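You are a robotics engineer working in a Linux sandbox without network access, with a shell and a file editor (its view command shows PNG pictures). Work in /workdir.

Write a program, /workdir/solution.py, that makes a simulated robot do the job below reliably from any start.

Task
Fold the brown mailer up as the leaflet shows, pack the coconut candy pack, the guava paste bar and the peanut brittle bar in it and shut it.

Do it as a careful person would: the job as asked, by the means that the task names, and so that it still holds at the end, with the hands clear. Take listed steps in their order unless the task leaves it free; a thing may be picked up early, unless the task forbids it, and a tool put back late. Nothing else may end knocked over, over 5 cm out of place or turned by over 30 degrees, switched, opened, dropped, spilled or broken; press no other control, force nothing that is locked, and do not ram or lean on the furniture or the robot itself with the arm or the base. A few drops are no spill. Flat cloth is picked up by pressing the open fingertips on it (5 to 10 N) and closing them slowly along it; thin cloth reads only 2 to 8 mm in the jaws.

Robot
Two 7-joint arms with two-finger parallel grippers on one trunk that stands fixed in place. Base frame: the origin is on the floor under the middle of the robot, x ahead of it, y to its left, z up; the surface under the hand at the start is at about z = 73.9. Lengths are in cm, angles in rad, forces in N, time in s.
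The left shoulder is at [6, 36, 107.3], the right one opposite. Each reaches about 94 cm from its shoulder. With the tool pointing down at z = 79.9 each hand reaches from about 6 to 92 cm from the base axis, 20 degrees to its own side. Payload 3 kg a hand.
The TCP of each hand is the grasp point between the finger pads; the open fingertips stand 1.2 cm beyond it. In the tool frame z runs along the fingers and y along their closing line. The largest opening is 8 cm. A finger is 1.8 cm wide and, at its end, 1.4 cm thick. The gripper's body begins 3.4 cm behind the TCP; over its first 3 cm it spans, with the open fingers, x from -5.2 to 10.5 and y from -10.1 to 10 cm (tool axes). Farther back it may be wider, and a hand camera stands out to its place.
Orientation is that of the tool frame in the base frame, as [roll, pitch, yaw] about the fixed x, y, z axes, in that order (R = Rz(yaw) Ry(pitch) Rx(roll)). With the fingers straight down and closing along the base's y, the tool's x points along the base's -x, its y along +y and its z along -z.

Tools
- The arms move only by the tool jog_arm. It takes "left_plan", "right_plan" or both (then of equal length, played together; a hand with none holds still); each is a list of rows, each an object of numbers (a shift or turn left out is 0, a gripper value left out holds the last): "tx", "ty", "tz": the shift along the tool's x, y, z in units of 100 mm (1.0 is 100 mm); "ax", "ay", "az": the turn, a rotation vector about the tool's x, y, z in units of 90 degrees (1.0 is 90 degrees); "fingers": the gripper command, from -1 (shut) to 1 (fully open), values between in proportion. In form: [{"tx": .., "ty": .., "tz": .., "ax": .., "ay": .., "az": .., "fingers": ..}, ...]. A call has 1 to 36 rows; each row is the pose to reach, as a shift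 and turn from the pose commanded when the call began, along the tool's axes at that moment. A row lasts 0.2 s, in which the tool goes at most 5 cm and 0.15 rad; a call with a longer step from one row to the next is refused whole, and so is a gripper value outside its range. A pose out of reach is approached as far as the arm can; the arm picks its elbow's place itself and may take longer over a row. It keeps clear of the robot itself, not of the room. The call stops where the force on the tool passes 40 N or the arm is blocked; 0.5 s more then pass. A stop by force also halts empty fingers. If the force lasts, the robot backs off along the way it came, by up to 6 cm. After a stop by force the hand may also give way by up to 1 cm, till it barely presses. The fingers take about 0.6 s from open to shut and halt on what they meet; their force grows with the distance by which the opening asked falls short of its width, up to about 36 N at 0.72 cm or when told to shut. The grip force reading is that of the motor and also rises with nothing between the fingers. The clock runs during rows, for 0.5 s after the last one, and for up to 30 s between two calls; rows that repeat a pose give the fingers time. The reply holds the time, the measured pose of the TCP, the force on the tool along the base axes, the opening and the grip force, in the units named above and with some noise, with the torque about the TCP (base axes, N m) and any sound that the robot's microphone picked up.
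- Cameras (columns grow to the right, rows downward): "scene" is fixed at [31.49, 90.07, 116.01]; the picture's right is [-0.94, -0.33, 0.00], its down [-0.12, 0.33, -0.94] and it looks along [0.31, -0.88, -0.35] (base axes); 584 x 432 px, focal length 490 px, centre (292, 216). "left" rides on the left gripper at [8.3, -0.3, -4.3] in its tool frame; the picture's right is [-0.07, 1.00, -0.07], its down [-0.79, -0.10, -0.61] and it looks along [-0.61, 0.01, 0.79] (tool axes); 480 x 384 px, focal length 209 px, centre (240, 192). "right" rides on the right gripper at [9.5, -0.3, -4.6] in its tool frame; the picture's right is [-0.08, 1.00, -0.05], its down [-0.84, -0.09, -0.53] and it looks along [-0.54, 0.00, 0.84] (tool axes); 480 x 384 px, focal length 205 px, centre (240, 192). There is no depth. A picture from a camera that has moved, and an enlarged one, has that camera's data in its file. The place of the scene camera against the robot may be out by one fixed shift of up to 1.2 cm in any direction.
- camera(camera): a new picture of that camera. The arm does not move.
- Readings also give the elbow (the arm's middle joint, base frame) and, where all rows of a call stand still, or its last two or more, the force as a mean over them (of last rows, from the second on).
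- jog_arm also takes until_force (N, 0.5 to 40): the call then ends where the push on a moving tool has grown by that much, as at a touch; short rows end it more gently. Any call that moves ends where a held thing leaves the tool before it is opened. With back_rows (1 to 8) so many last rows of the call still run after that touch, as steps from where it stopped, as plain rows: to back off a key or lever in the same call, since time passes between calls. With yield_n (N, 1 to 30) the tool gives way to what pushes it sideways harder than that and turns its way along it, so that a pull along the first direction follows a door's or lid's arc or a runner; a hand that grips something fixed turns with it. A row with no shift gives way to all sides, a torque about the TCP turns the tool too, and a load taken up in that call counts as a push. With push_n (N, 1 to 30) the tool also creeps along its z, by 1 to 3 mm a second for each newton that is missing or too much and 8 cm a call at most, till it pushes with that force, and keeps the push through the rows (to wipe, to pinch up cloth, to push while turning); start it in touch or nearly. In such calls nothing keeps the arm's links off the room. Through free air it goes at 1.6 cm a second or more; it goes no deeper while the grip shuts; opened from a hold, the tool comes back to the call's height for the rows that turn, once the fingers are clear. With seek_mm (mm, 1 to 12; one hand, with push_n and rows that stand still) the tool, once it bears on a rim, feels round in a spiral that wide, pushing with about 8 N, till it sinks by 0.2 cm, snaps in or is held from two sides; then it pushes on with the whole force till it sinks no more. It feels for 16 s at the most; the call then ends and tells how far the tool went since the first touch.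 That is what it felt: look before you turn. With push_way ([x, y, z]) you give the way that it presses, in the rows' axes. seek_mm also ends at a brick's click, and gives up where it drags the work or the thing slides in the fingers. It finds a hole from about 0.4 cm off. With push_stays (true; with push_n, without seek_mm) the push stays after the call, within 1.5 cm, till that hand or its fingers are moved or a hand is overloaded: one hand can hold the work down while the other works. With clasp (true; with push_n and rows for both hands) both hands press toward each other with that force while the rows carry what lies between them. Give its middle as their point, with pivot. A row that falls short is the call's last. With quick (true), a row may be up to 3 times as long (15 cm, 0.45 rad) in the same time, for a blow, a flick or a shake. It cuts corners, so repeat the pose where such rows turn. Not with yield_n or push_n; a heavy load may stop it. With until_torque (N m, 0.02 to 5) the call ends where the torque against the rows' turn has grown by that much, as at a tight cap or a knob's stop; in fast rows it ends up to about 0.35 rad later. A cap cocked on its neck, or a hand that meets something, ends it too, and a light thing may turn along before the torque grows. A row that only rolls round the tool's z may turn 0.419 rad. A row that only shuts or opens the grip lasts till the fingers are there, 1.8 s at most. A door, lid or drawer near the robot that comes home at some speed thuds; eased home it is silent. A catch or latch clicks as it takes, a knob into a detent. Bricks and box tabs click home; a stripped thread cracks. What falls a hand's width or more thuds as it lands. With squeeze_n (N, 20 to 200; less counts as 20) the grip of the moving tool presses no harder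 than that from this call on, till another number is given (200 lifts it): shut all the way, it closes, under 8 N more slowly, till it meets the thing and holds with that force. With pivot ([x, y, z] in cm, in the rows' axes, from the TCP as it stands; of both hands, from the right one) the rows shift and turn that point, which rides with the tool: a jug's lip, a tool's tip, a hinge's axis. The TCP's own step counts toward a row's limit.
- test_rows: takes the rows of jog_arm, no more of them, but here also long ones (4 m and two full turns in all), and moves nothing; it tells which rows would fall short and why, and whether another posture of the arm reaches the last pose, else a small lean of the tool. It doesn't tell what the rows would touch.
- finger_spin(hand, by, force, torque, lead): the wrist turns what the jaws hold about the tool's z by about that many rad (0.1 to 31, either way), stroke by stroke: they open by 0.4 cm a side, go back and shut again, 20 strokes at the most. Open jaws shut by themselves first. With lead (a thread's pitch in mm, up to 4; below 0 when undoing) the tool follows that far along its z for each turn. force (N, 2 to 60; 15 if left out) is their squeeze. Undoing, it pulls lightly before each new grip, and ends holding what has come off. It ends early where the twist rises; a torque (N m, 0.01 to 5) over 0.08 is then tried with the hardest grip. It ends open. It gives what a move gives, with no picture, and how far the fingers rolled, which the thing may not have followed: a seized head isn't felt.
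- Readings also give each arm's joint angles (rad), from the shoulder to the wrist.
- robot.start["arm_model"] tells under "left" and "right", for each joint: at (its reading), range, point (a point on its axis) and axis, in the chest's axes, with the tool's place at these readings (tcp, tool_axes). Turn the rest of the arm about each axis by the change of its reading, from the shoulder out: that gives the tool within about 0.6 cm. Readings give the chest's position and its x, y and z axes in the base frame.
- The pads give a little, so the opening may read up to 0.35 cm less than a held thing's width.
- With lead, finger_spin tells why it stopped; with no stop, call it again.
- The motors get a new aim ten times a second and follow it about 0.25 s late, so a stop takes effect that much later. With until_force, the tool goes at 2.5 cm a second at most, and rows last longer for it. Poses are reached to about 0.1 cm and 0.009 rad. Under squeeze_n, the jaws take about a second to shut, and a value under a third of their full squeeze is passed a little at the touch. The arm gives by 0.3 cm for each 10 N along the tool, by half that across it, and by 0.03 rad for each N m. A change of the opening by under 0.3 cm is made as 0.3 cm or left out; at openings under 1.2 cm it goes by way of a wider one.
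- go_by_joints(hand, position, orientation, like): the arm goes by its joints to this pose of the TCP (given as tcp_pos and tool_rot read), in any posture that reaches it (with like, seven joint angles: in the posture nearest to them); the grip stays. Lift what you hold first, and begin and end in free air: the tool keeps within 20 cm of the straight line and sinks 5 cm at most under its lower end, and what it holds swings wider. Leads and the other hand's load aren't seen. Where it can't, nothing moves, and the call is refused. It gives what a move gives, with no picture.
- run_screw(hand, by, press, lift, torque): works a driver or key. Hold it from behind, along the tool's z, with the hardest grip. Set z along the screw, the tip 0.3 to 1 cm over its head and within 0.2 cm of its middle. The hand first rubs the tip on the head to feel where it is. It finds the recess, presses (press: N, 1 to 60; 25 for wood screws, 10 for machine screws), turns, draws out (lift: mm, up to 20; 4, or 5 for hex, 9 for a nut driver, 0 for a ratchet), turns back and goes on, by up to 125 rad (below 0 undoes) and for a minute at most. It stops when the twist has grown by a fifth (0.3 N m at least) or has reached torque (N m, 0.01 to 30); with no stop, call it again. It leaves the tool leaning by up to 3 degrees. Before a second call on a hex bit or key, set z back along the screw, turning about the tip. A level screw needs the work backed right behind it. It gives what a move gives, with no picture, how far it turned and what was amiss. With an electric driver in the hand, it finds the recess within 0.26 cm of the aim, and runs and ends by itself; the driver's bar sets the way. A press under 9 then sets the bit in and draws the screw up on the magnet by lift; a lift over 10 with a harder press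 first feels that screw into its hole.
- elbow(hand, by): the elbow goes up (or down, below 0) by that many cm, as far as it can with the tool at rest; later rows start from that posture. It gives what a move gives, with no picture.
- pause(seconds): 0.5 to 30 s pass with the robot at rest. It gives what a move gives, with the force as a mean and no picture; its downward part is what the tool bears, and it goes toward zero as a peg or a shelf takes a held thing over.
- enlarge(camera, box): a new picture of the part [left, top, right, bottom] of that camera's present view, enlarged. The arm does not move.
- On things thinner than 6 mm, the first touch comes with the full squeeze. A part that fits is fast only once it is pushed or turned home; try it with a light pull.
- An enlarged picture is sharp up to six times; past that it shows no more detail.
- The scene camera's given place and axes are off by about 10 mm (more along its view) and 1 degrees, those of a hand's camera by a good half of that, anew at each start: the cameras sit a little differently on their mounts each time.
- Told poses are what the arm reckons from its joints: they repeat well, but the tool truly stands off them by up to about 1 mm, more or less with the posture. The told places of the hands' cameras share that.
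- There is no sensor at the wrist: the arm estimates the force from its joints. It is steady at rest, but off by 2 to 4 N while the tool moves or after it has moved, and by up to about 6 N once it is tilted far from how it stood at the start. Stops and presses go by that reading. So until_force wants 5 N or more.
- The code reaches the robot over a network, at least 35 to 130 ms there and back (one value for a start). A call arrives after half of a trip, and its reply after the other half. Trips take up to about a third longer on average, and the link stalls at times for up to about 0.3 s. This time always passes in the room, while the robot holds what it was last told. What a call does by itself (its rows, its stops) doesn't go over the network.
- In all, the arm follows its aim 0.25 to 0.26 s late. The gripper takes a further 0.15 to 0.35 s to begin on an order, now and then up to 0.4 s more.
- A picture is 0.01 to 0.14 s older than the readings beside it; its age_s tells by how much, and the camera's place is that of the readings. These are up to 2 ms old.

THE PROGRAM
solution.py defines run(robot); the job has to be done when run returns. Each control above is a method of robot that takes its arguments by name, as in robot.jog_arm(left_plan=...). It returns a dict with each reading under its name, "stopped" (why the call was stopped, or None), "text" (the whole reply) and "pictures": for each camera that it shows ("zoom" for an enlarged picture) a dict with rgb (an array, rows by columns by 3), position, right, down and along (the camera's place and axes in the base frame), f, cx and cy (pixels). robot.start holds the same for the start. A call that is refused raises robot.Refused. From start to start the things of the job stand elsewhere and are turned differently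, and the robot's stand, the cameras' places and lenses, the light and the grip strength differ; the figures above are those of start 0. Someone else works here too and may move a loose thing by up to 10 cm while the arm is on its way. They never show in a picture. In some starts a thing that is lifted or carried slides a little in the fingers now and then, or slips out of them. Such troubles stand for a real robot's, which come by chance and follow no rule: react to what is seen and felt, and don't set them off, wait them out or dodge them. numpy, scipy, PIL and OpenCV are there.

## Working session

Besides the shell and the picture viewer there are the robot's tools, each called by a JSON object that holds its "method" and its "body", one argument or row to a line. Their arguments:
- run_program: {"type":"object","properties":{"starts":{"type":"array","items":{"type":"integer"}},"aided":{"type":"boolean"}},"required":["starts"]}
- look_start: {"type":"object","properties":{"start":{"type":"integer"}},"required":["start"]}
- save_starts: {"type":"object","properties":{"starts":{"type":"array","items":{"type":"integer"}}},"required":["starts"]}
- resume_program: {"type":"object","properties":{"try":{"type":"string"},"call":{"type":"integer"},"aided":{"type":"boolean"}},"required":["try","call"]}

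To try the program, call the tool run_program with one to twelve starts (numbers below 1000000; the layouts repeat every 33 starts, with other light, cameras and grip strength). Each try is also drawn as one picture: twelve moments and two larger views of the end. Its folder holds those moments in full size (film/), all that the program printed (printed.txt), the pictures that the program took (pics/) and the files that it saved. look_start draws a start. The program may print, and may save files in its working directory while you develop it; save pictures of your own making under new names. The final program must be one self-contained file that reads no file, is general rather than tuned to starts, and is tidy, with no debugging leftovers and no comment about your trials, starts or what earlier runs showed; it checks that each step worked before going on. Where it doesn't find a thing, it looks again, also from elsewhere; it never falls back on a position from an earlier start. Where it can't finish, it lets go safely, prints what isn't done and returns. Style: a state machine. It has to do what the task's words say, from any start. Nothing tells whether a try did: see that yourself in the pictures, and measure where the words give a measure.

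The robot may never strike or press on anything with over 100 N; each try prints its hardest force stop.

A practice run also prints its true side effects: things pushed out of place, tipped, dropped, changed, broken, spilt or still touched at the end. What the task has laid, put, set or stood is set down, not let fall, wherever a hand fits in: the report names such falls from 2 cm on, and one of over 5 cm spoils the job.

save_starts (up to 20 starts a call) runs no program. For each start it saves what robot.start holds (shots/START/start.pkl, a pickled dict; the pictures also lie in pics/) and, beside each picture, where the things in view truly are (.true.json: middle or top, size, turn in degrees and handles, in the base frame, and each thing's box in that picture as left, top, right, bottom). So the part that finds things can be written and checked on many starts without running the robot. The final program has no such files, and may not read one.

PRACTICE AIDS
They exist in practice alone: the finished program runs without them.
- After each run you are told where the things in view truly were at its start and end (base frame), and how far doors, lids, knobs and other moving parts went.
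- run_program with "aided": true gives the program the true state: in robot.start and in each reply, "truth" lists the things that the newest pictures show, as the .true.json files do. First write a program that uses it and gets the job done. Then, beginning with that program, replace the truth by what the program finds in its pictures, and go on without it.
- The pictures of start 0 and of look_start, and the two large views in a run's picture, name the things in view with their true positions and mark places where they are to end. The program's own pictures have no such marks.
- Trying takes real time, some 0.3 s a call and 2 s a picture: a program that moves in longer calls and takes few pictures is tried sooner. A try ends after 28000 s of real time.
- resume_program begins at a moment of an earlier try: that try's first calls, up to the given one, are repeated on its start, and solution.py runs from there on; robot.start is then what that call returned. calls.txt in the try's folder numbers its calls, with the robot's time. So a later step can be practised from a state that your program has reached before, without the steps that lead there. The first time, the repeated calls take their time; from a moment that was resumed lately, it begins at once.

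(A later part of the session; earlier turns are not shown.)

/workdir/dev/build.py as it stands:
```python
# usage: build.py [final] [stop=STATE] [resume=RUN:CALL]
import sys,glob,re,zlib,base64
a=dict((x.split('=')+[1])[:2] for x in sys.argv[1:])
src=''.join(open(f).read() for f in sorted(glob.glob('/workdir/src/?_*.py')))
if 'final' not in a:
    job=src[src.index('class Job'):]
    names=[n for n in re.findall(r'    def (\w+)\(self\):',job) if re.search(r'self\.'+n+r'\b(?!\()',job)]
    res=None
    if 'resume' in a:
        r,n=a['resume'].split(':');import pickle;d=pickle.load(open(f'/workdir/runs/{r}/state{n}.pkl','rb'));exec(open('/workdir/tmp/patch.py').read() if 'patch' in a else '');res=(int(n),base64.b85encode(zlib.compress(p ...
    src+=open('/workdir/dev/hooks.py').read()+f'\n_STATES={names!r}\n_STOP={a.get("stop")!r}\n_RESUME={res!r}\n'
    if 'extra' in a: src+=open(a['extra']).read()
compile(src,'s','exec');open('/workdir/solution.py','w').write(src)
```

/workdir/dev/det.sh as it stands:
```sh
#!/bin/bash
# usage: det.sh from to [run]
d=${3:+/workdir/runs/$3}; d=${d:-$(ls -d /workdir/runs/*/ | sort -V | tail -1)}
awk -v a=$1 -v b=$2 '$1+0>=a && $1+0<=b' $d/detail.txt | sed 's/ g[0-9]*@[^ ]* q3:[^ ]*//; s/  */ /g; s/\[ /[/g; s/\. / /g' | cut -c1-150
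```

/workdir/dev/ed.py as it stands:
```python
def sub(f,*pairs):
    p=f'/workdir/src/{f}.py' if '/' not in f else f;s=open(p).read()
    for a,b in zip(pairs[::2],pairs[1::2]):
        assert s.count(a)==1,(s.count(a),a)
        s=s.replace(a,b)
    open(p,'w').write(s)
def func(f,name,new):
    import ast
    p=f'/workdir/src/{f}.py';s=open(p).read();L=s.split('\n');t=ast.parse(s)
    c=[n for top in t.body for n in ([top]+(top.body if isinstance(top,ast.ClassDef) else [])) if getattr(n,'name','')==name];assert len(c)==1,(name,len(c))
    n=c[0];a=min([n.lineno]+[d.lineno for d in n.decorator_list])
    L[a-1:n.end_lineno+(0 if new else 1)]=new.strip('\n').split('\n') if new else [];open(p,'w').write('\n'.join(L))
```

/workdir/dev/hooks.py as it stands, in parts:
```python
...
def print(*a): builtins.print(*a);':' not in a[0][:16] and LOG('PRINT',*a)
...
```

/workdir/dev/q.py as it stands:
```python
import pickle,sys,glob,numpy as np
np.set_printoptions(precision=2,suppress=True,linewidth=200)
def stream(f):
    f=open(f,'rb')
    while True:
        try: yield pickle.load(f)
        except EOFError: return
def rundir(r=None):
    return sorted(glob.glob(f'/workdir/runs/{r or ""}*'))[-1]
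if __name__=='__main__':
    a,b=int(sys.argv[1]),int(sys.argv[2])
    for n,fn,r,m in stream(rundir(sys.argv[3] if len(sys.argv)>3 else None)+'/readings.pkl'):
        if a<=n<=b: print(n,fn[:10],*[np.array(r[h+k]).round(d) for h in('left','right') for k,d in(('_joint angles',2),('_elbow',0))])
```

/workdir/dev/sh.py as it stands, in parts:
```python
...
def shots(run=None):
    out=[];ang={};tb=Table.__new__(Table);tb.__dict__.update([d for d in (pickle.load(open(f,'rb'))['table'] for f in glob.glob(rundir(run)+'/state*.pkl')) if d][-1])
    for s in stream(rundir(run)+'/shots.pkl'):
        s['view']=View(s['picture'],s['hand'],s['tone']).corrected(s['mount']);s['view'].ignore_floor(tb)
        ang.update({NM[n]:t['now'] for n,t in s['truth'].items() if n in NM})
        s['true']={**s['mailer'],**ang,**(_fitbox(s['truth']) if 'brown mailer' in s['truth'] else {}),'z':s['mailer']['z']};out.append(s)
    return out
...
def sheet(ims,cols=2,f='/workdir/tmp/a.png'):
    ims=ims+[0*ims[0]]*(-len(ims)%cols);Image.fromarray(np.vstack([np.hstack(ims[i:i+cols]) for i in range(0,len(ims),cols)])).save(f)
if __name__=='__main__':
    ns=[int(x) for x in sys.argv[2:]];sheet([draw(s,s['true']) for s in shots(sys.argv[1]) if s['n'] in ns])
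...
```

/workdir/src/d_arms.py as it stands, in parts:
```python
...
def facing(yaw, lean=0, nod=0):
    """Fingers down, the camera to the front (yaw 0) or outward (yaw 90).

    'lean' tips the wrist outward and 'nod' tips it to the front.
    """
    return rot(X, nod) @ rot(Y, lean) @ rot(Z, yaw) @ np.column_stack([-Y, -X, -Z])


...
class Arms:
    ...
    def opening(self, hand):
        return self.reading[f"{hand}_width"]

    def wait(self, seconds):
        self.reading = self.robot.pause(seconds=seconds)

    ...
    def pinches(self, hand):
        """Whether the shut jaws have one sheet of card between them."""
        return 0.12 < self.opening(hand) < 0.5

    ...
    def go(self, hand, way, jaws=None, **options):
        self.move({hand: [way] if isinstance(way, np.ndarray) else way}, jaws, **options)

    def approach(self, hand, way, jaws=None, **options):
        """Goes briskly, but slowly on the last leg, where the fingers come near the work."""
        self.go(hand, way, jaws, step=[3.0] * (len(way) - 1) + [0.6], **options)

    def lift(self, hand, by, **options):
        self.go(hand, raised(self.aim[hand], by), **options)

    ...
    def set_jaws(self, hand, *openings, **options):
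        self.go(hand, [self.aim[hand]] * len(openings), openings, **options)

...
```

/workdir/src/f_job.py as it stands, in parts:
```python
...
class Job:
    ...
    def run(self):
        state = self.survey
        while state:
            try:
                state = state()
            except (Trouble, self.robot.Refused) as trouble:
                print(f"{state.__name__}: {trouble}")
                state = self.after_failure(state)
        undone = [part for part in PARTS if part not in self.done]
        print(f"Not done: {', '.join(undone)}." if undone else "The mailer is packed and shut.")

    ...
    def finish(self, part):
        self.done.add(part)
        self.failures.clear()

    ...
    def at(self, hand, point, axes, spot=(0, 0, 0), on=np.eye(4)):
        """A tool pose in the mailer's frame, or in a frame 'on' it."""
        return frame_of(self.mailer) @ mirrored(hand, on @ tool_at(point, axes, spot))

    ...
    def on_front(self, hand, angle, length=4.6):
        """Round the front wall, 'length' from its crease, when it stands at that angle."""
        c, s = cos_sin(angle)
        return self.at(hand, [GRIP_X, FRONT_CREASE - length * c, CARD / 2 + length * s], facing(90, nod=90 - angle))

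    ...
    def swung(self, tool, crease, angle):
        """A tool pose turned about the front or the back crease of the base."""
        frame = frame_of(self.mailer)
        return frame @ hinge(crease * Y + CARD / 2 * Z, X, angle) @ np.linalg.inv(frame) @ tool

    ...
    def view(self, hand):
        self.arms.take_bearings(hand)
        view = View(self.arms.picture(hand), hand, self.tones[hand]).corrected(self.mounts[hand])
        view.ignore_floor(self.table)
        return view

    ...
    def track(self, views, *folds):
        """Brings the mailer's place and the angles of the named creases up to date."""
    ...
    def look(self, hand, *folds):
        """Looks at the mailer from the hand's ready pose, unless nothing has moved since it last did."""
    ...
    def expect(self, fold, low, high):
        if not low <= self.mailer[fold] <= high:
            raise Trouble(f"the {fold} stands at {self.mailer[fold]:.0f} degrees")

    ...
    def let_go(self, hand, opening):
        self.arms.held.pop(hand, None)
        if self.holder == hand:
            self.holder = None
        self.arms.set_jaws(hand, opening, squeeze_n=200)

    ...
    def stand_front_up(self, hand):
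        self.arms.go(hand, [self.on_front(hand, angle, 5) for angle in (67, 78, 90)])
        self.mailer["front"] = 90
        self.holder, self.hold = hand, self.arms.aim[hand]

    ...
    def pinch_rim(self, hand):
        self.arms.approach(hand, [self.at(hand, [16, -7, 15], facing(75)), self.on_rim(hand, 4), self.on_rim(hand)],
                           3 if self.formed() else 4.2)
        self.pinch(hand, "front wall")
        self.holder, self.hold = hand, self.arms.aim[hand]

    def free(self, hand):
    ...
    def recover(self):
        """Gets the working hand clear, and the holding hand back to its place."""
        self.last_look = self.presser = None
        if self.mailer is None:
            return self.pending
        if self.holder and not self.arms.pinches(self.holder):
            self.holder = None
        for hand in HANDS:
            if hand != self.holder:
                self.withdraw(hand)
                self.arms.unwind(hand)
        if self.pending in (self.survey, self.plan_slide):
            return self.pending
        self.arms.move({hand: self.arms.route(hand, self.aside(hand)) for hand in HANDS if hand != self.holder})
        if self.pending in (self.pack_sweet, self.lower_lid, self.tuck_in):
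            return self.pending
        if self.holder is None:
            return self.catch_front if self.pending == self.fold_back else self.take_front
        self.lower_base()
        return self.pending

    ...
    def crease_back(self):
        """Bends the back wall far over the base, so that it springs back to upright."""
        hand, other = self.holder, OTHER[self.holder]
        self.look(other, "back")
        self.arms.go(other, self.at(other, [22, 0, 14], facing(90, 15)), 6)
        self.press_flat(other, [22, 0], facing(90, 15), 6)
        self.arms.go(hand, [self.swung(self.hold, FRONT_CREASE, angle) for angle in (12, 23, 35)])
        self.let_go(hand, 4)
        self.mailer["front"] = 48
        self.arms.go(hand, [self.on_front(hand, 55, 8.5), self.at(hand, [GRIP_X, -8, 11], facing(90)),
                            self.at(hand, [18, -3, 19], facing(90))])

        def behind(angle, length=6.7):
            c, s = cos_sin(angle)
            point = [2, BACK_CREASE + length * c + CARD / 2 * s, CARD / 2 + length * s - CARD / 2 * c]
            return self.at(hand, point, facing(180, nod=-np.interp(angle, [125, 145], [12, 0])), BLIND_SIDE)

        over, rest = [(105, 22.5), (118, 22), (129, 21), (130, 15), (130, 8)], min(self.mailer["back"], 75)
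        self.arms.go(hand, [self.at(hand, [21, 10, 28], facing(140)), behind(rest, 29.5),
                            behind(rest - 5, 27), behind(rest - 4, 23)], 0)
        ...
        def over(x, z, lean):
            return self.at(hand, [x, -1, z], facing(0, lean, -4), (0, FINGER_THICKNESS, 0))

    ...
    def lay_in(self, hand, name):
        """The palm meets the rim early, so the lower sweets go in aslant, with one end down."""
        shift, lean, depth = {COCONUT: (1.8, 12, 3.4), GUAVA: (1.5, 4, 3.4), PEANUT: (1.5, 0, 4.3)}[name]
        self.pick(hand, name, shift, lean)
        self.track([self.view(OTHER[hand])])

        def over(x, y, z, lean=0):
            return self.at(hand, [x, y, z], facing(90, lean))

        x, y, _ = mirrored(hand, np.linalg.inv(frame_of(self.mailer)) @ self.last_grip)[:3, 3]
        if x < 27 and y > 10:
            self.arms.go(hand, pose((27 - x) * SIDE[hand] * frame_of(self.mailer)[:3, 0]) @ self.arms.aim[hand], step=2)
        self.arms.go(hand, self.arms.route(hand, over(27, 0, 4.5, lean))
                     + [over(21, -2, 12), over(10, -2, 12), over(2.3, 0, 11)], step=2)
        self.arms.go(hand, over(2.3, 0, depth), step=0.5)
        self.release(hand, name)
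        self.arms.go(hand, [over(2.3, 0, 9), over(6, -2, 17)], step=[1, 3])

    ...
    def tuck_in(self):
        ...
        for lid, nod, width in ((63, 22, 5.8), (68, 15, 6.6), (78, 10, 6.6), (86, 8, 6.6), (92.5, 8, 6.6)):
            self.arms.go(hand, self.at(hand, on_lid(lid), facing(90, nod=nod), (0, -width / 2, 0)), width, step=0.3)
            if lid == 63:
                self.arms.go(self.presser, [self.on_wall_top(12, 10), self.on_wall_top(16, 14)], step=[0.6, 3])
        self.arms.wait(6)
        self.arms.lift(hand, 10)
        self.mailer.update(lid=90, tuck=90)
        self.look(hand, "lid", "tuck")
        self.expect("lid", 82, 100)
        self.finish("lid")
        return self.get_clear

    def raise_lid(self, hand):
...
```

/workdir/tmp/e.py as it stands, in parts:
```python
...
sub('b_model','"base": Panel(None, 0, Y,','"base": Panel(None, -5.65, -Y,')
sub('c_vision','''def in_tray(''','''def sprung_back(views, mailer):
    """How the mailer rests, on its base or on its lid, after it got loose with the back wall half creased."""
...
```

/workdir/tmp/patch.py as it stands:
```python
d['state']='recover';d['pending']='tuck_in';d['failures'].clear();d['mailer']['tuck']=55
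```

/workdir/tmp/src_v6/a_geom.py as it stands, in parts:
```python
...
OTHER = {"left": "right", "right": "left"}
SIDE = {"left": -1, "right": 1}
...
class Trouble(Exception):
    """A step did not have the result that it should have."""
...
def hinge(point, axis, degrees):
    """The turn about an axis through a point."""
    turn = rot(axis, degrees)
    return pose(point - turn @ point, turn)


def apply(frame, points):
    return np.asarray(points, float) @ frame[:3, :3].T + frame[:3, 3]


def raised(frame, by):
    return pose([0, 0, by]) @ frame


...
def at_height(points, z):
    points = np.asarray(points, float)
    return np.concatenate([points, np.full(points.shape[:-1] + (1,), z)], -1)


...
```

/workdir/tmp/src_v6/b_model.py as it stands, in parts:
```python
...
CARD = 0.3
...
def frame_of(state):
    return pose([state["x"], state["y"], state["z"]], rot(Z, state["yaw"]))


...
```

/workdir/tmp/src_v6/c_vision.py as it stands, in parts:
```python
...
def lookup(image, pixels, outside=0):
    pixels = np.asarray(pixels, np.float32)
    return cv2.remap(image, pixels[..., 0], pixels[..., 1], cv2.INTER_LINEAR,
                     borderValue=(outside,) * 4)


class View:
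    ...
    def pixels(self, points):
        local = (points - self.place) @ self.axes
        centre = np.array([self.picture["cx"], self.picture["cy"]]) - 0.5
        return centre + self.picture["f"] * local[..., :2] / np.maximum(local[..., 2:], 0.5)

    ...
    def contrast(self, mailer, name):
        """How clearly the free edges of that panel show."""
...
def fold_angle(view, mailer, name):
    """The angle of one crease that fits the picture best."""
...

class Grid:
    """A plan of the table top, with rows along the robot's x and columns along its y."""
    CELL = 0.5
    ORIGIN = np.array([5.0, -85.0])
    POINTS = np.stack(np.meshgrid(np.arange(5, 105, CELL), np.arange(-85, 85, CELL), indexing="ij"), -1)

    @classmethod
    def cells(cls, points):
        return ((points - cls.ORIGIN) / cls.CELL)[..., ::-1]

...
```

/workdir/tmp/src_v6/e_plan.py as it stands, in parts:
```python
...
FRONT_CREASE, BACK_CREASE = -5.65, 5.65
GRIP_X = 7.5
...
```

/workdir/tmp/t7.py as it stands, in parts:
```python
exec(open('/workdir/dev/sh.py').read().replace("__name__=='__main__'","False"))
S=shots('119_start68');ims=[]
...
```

```bash
cd /workdir && cat > tmp/t8.py <<'E'
exec(open('/workdir/dev/sh.py').read().replace("__name__=='__main__'","False"))
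ims=[];F=[]
for d in sorted(glob.glob('runs/11[2-9]_*')):
    if 'packed and shut' not in open(d+'/printed.txt').read(): continue
    s=shots(d[5:])[-1];v=s['view'];m={**s['mailer']};m.update({k:s['true'][k] for k in('x','y','yaw')})
    c=[v.contrast({**m,'lid':a,'tuck':180-a},'lid') for a in range(78,96,2)]
    print(d[5:],s['hand'],round(s['true']['lid']),fold_angle(v,m,'lid'),(np.array(c)*100).round().astype(int))
    p=v.pixels(apply(frame_of(m),[8*SIDE[s['hand']],0,7.6])).astype(int)
    ims.append(cv2.resize(s['picture']['rgb'][p[1]-45:p[1]+45,p[0]-60:p[0]+60],None,fx=2.2,fy=2.2));F.append((d,s))
sheet(ims,6)
E
python3 tmp/t8.py
```

```text
112_start75 left 91 90 [ 9  9 10 11 12 15 16 17 19]
112_start79 left 91 90 [10 10 11 12 13 15 16 17 19]
112_start82 left 91 90 [ 8  9 10 12 14 16 18 19 18]
115_start72 left 91 90 [10 11 13 14 15 17 18 18 19]
115_start74 left 91 90 [ 9 10 11 12 15 17 19 20 20]
118_start67 left 91 90 [ 9 10 12 14 15 17 19 19 17]
118_start77 left 90 90 [ 9  9 10 12 14 17 19 20 19]
118_start84 left 90 90 [10 11 12 13 16 17 18 18 17]
118_start85 right 90 90 [ 8  9 10 11 12 14 16 17 18]
118_start89 left 90 90 [ 9  9 11 13 14 17 19 20 20]
118_start93 left 90 90 [ 7  8  9 10 11 14 16 18 18]
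118_start96 left 90 90 [ 8  8  9 11 14 16 18 18 17]
119_start66 left 91 90 [ 8  9 10 11 13 15 16 18 18]
119_start68 left 83 90 [ 8 10 13 17 18 19 19 19 19]
119_start69 left 91 90 [ 7  8  9 10 12 14 15 16 16]
119_start78 left 90 90 [ 7  8  9 11 15 18 20 20 18]
119_start80 left 91 90 [ 9 10 11 12 15 17 18 18 17]
119_start83 left 90 90 [10 10 12 13 16 17 18 18 17]
119_start87 left 91 90 [ 9  8  9 11 13 15 16 17 17]
119_start97 left 90 90 [10 10 11 12 14 16 16 17 15]
```

View /workdir/tmp/a.png

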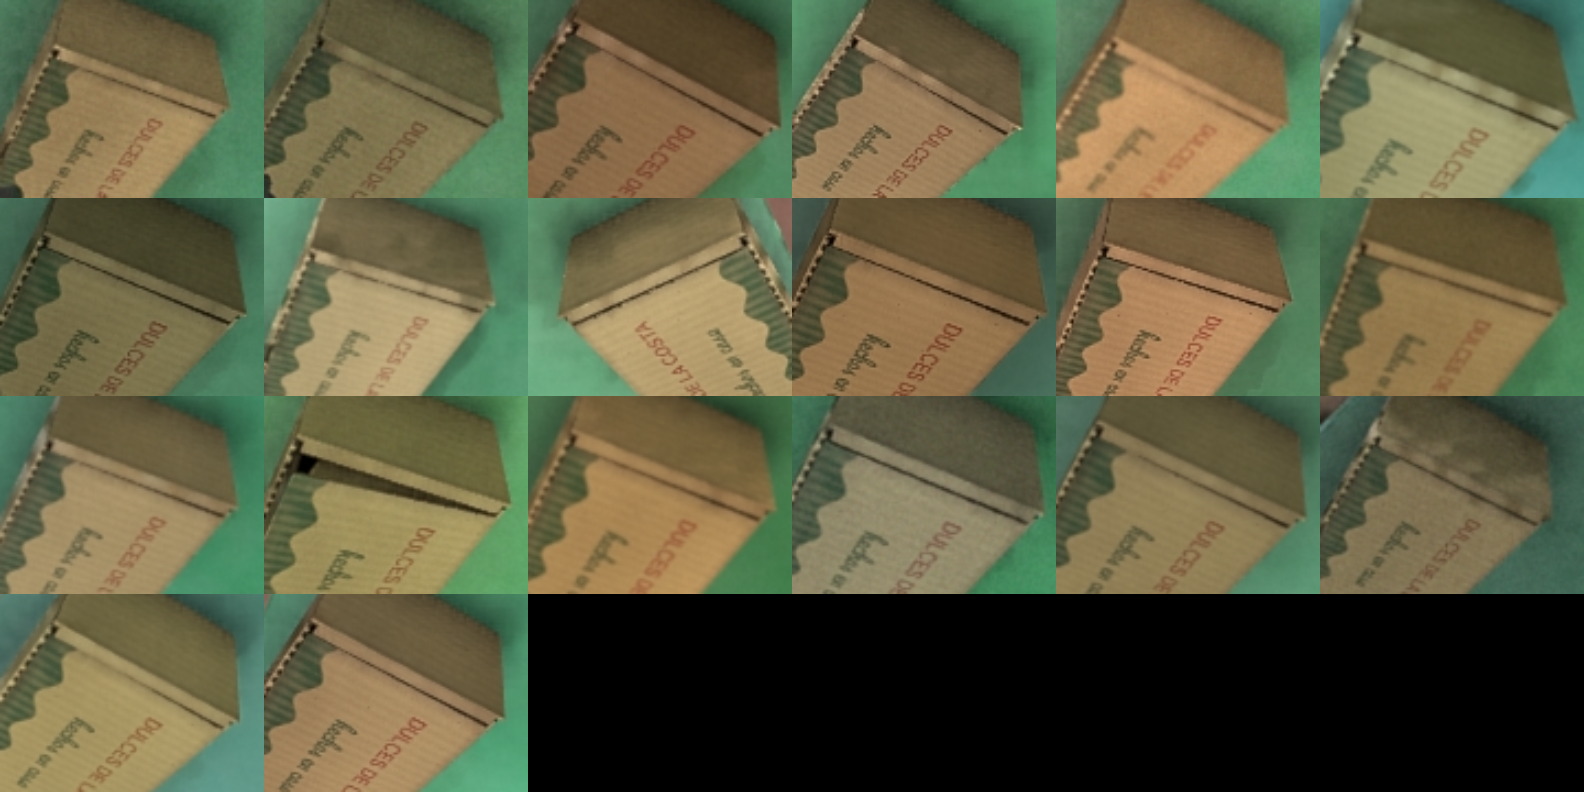

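```bash
cd /workdir && bash dev/det.sh 302 316 119_start69 | cut -c1-170; cat > tmp/t8.py <<'E'
exec(open('/workdir/dev/sh.py').read().replace("__name__=='__main__'","False"))
def lid_gap(view, mailer):
    strip = np.mgrid[6.5:9.3:0.1, -2.5:0.6:0.25].T * [SIDE[view.hand], 1]
    light = np.median(lookup(view.light, view.pixels(apply(frame_of(mailer), at_height(strip, 7.7)))), 0)
    return 0.1 * np.sum(light < np.percentile(light, 80) - 0.35)
for d in sorted(glob.glob('runs/11[2-9]_*')):
    if 'packed and shut' not in open(d+'/printed.txt').read(): continue
    s=shots(d[5:])[-1];v=s['view'];m={**s['mailer']};m.update({k:s['true'][k] for k in('x','y','yaw')})
    print(d[-2:],round(lid_gap(v,m),1),end=' | ')
E
python3 tmp/t8.py
```

```text
302 pick L[-40.4 13.3 3.1]F[0 0 0]w7.31 rF[3 0 0] [0.07 -0.04 -0.0 -0.3]
304 pick L[-40.4 13.3 0.5]F[1 0 1]w7.31 rF[3 1 0] [0.07 -0.04 -0.0 -0.3]
305 pick L[-40.5 13.3 0.5]F[2 -1 0]w4.9 rF[3 2 1] [0.07 -0.04 -0.0 -0.3]
306 pick L[-40.4 13.2 3.9]F[-1 -1 -2]w4.9 rF[2 1 2] pea=[52.5,30.3,78.9]t0 [0.07 -0.04 -0.0 -0.3]
308 lay_in L[-35.9 8.7 4.1]F[0 0 0]w3.71 rF[0 1 2] pea=[51.3,28.5,75.4]t0 [0.02 -0.05 -0.0 -0.4]
309 let_go L[-35.9 8.7 4.1]F[1 0 0]w5.24 rF[0 1 2] [0.02 -0.05 -0.0 -0.4]
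310 withdraw L[-35.9 8.7 20.7]F[1 0 -2]w5.24 rF[2 0 0] [0.02 -0.05 -0.0 -0.4]
311 let_go lF[0 0 -1] R[28 -3.1 24 ]F[2 0 0]w7.99 [0.02 -0.05 -0.0 -0.4]
312 recover L[-28 -3 23.9]F[1 0 0]w5.24 R[28 -3 24.]F[4 1 2]w7.99 [0.02 -0.05 -0.0 -0.4]
313 pack_sweet lF[0 0 0] R[28 -3 24.]F[3 1 2]w7.99 [0.02 -0.05 -0.0 -0.4]
314 look L[-18 -3 21.]F[1 0 1]w7.99 rF[4 0 0] [0.04 -0.03 -0.0 -0.3]
316 pick L[-40.5 13.2 23.9]F[0 -1 0]w7.99 rF[2 0 0] [0.02 -0.07 -0.0 -0.2]
75 0.0 | 79 0.0 | 82 0.0 | 72 0.0 | 74 0.0 | 67 0.0 | 77 0.2 | 84 0.0 | 85 0.3 | 89 0.2 | 93 0.3 | 96 0.0 | 66 0.0 | 68 1.0 | 69 0.0 | 78 0.3 | 80 0.0 | 83 0.0 | 87 0.0 | 97 0.1 | 
```

```bash
cd /workdir && python3 - <<'E'
import sys;sys.path.insert(0,'dev')
from ed import *
sub('c_vision','''class Grid:
''','''def lid_gap(view, mailer):
    """The width of the dark slit between the shut lid and the side wall next to the camera."""
    strip = np.mgrid[6.5:9.3:0.1, -2.5:0.6:0.25].T * [SIDE[view.hand], 1]
    light = np.median(lookup(view.light, view.pixels(apply(frame_of(mailer), at_height(strip, 7.7)))), 0)
    return 0.1 * np.sum(light < np.percentile(light, 80) - 0.35)


class Grid:
''')
func('f_job','pinch','''
    def pinch(self, hand, what, relieved=None):
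        """Shuts the jaws gently on a single sheet of card. A 'relieved' hand then stops pressing the mailer down."""
        self.arms.set_jaws(hand, *np.linspace(self.arms.opening(hand), 1.3, 7)[1:])
        self.arms.set_jaws(hand, 0)
        if relieved:
            self.arms.lift(relieved, 3, step=1)
        if not self.arms.pinches(hand):
            raise Trouble(f"the {hand} hand has missed the {what}")
        self.arms.held[hand] = what
''')
sub('f_job','''        self.pinch(hand, "front wall")
        self.arms.go(other, [raised(self.arms.aim[other], 3), self.at(other, [10, 4, 10], press)])
''','''        self.pinch(hand, "front wall", other)
        self.arms.go(other, self.at(other, [10, 4, 10], press))
''','''        self.pinch(hand, "front wall")
        self.arms.go(other, [raised(self.arms.aim[other], 3), self.at(other, [24, -4, 14], facing(60))], 4)
''','''        self.pinch(hand, "front wall", other)
        self.arms.go(other, self.at(other, [24, -4, 14], facing(60)), 4)
''','''for angle in (67, 78, 90)])''','''for angle in (67, 78, 90)], turn=0.06)''',
'''        self.arms.go(hand, [self.swung(self.hold, FRONT_CREASE, angle) for angle in (12, 23, 35)])
        self.let_go(hand, 4)
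        self.mailer["front"] = 48
        self.arms.go(hand, [self.on_front(hand, 55, 8.5), self.at(hand, [GRIP_X, -8, 11], facing(90)),
                            self.at(hand, [18, -3, 19], facing(90))])
''','''        self.let_go(hand, 8)
        self.mailer["front"] = 48
        self.arms.go(hand, [self.at(hand, point, facing(90)) for point in ([GRIP_X, -8, 5], [GRIP_X, -8, 11], [18, -3, 19])],
                     step=[0.8, 3, 3])
''','''                     + [over(21, -2, 12), over(10, -2, 12), over(2.3, 0, 11)], step=2)
        self.arms.go(hand, over(2.3, 0, depth), step=0.5)
''','''                     + [over(22, -2, 15.5), over(10, -2, 15.5), over(1, -1, 15.5)], step=2)
        self.track([self.view(OTHER[hand])])
        self.arms.go(hand, [over(1, 0, 13), over(1, 0, 8), over(2.3, 0, depth)], step=[1, 1, 0.5])
''','''        self.expect("lid", 82, 100)
        self.finish("lid")
        return self.get_clear
''','''        self.expect("lid", 76, 100)
        return self.press_home

    def press_home(self):
        """Presses the lid down once more if it gapes."""
        hand = OTHER[self.presser] if self.presser else self.first
        if lid_gap(self.look(hand), self.mailer) > 0.55:
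            self.arms.approach(hand, [self.at(hand, [1, -4, z], facing(90)) for z in (15, 11, 6.9)], 0)
            self.arms.wait(20)
            self.arms.lift(hand, 10)
            if lid_gap(self.look(hand), self.mailer) > 0.55:
                raise Trouble("the lid does not lie flush")
        self.finish("lid")
        return self.get_clear
''','(self.pack_sweet, self.lower_lid, self.tuck_in):','(self.pack_sweet, self.lower_lid, self.tuck_in, self.press_home):')
E
grep -n "swung" src/f_job.py
```

```text
108:    def swung(self, tool, crease, angle):
114:        """Where the holding hand is when it has swung the base up round the back crease."""
382:            return self.swung(tool, BACK_CREASE, (share - 1) * tipped)
714:            return self.swung(raised(self.hold, 0.2), BACK_CREASE, -angle)
```

```bash
cd /workdir && python3 - <<'E'
import sys;sys.path.insert(0,'dev')
from ed import *
func('f_job','swung','''
    def swung(self, tool, angle):
        """Where a tool pose gets to when the base tips up round the back crease."""
        frame = frame_of(self.mailer)
        return frame @ hinge(BACK_CREASE * Y + CARD / 2 * Z, X, -angle) @ np.linalg.inv(frame) @ tool
''')
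sub('f_job','self.swung(tool, BACK_CREASE, (share - 1) * tipped)','self.swung(tool, (1 - share) * tipped)','self.swung(raised(self.hold, 0.2), BACK_CREASE, -angle)','self.swung(raised(self.hold, 0.2), angle)')
E
python3 dev/build.py
```

```text
(no output)
```

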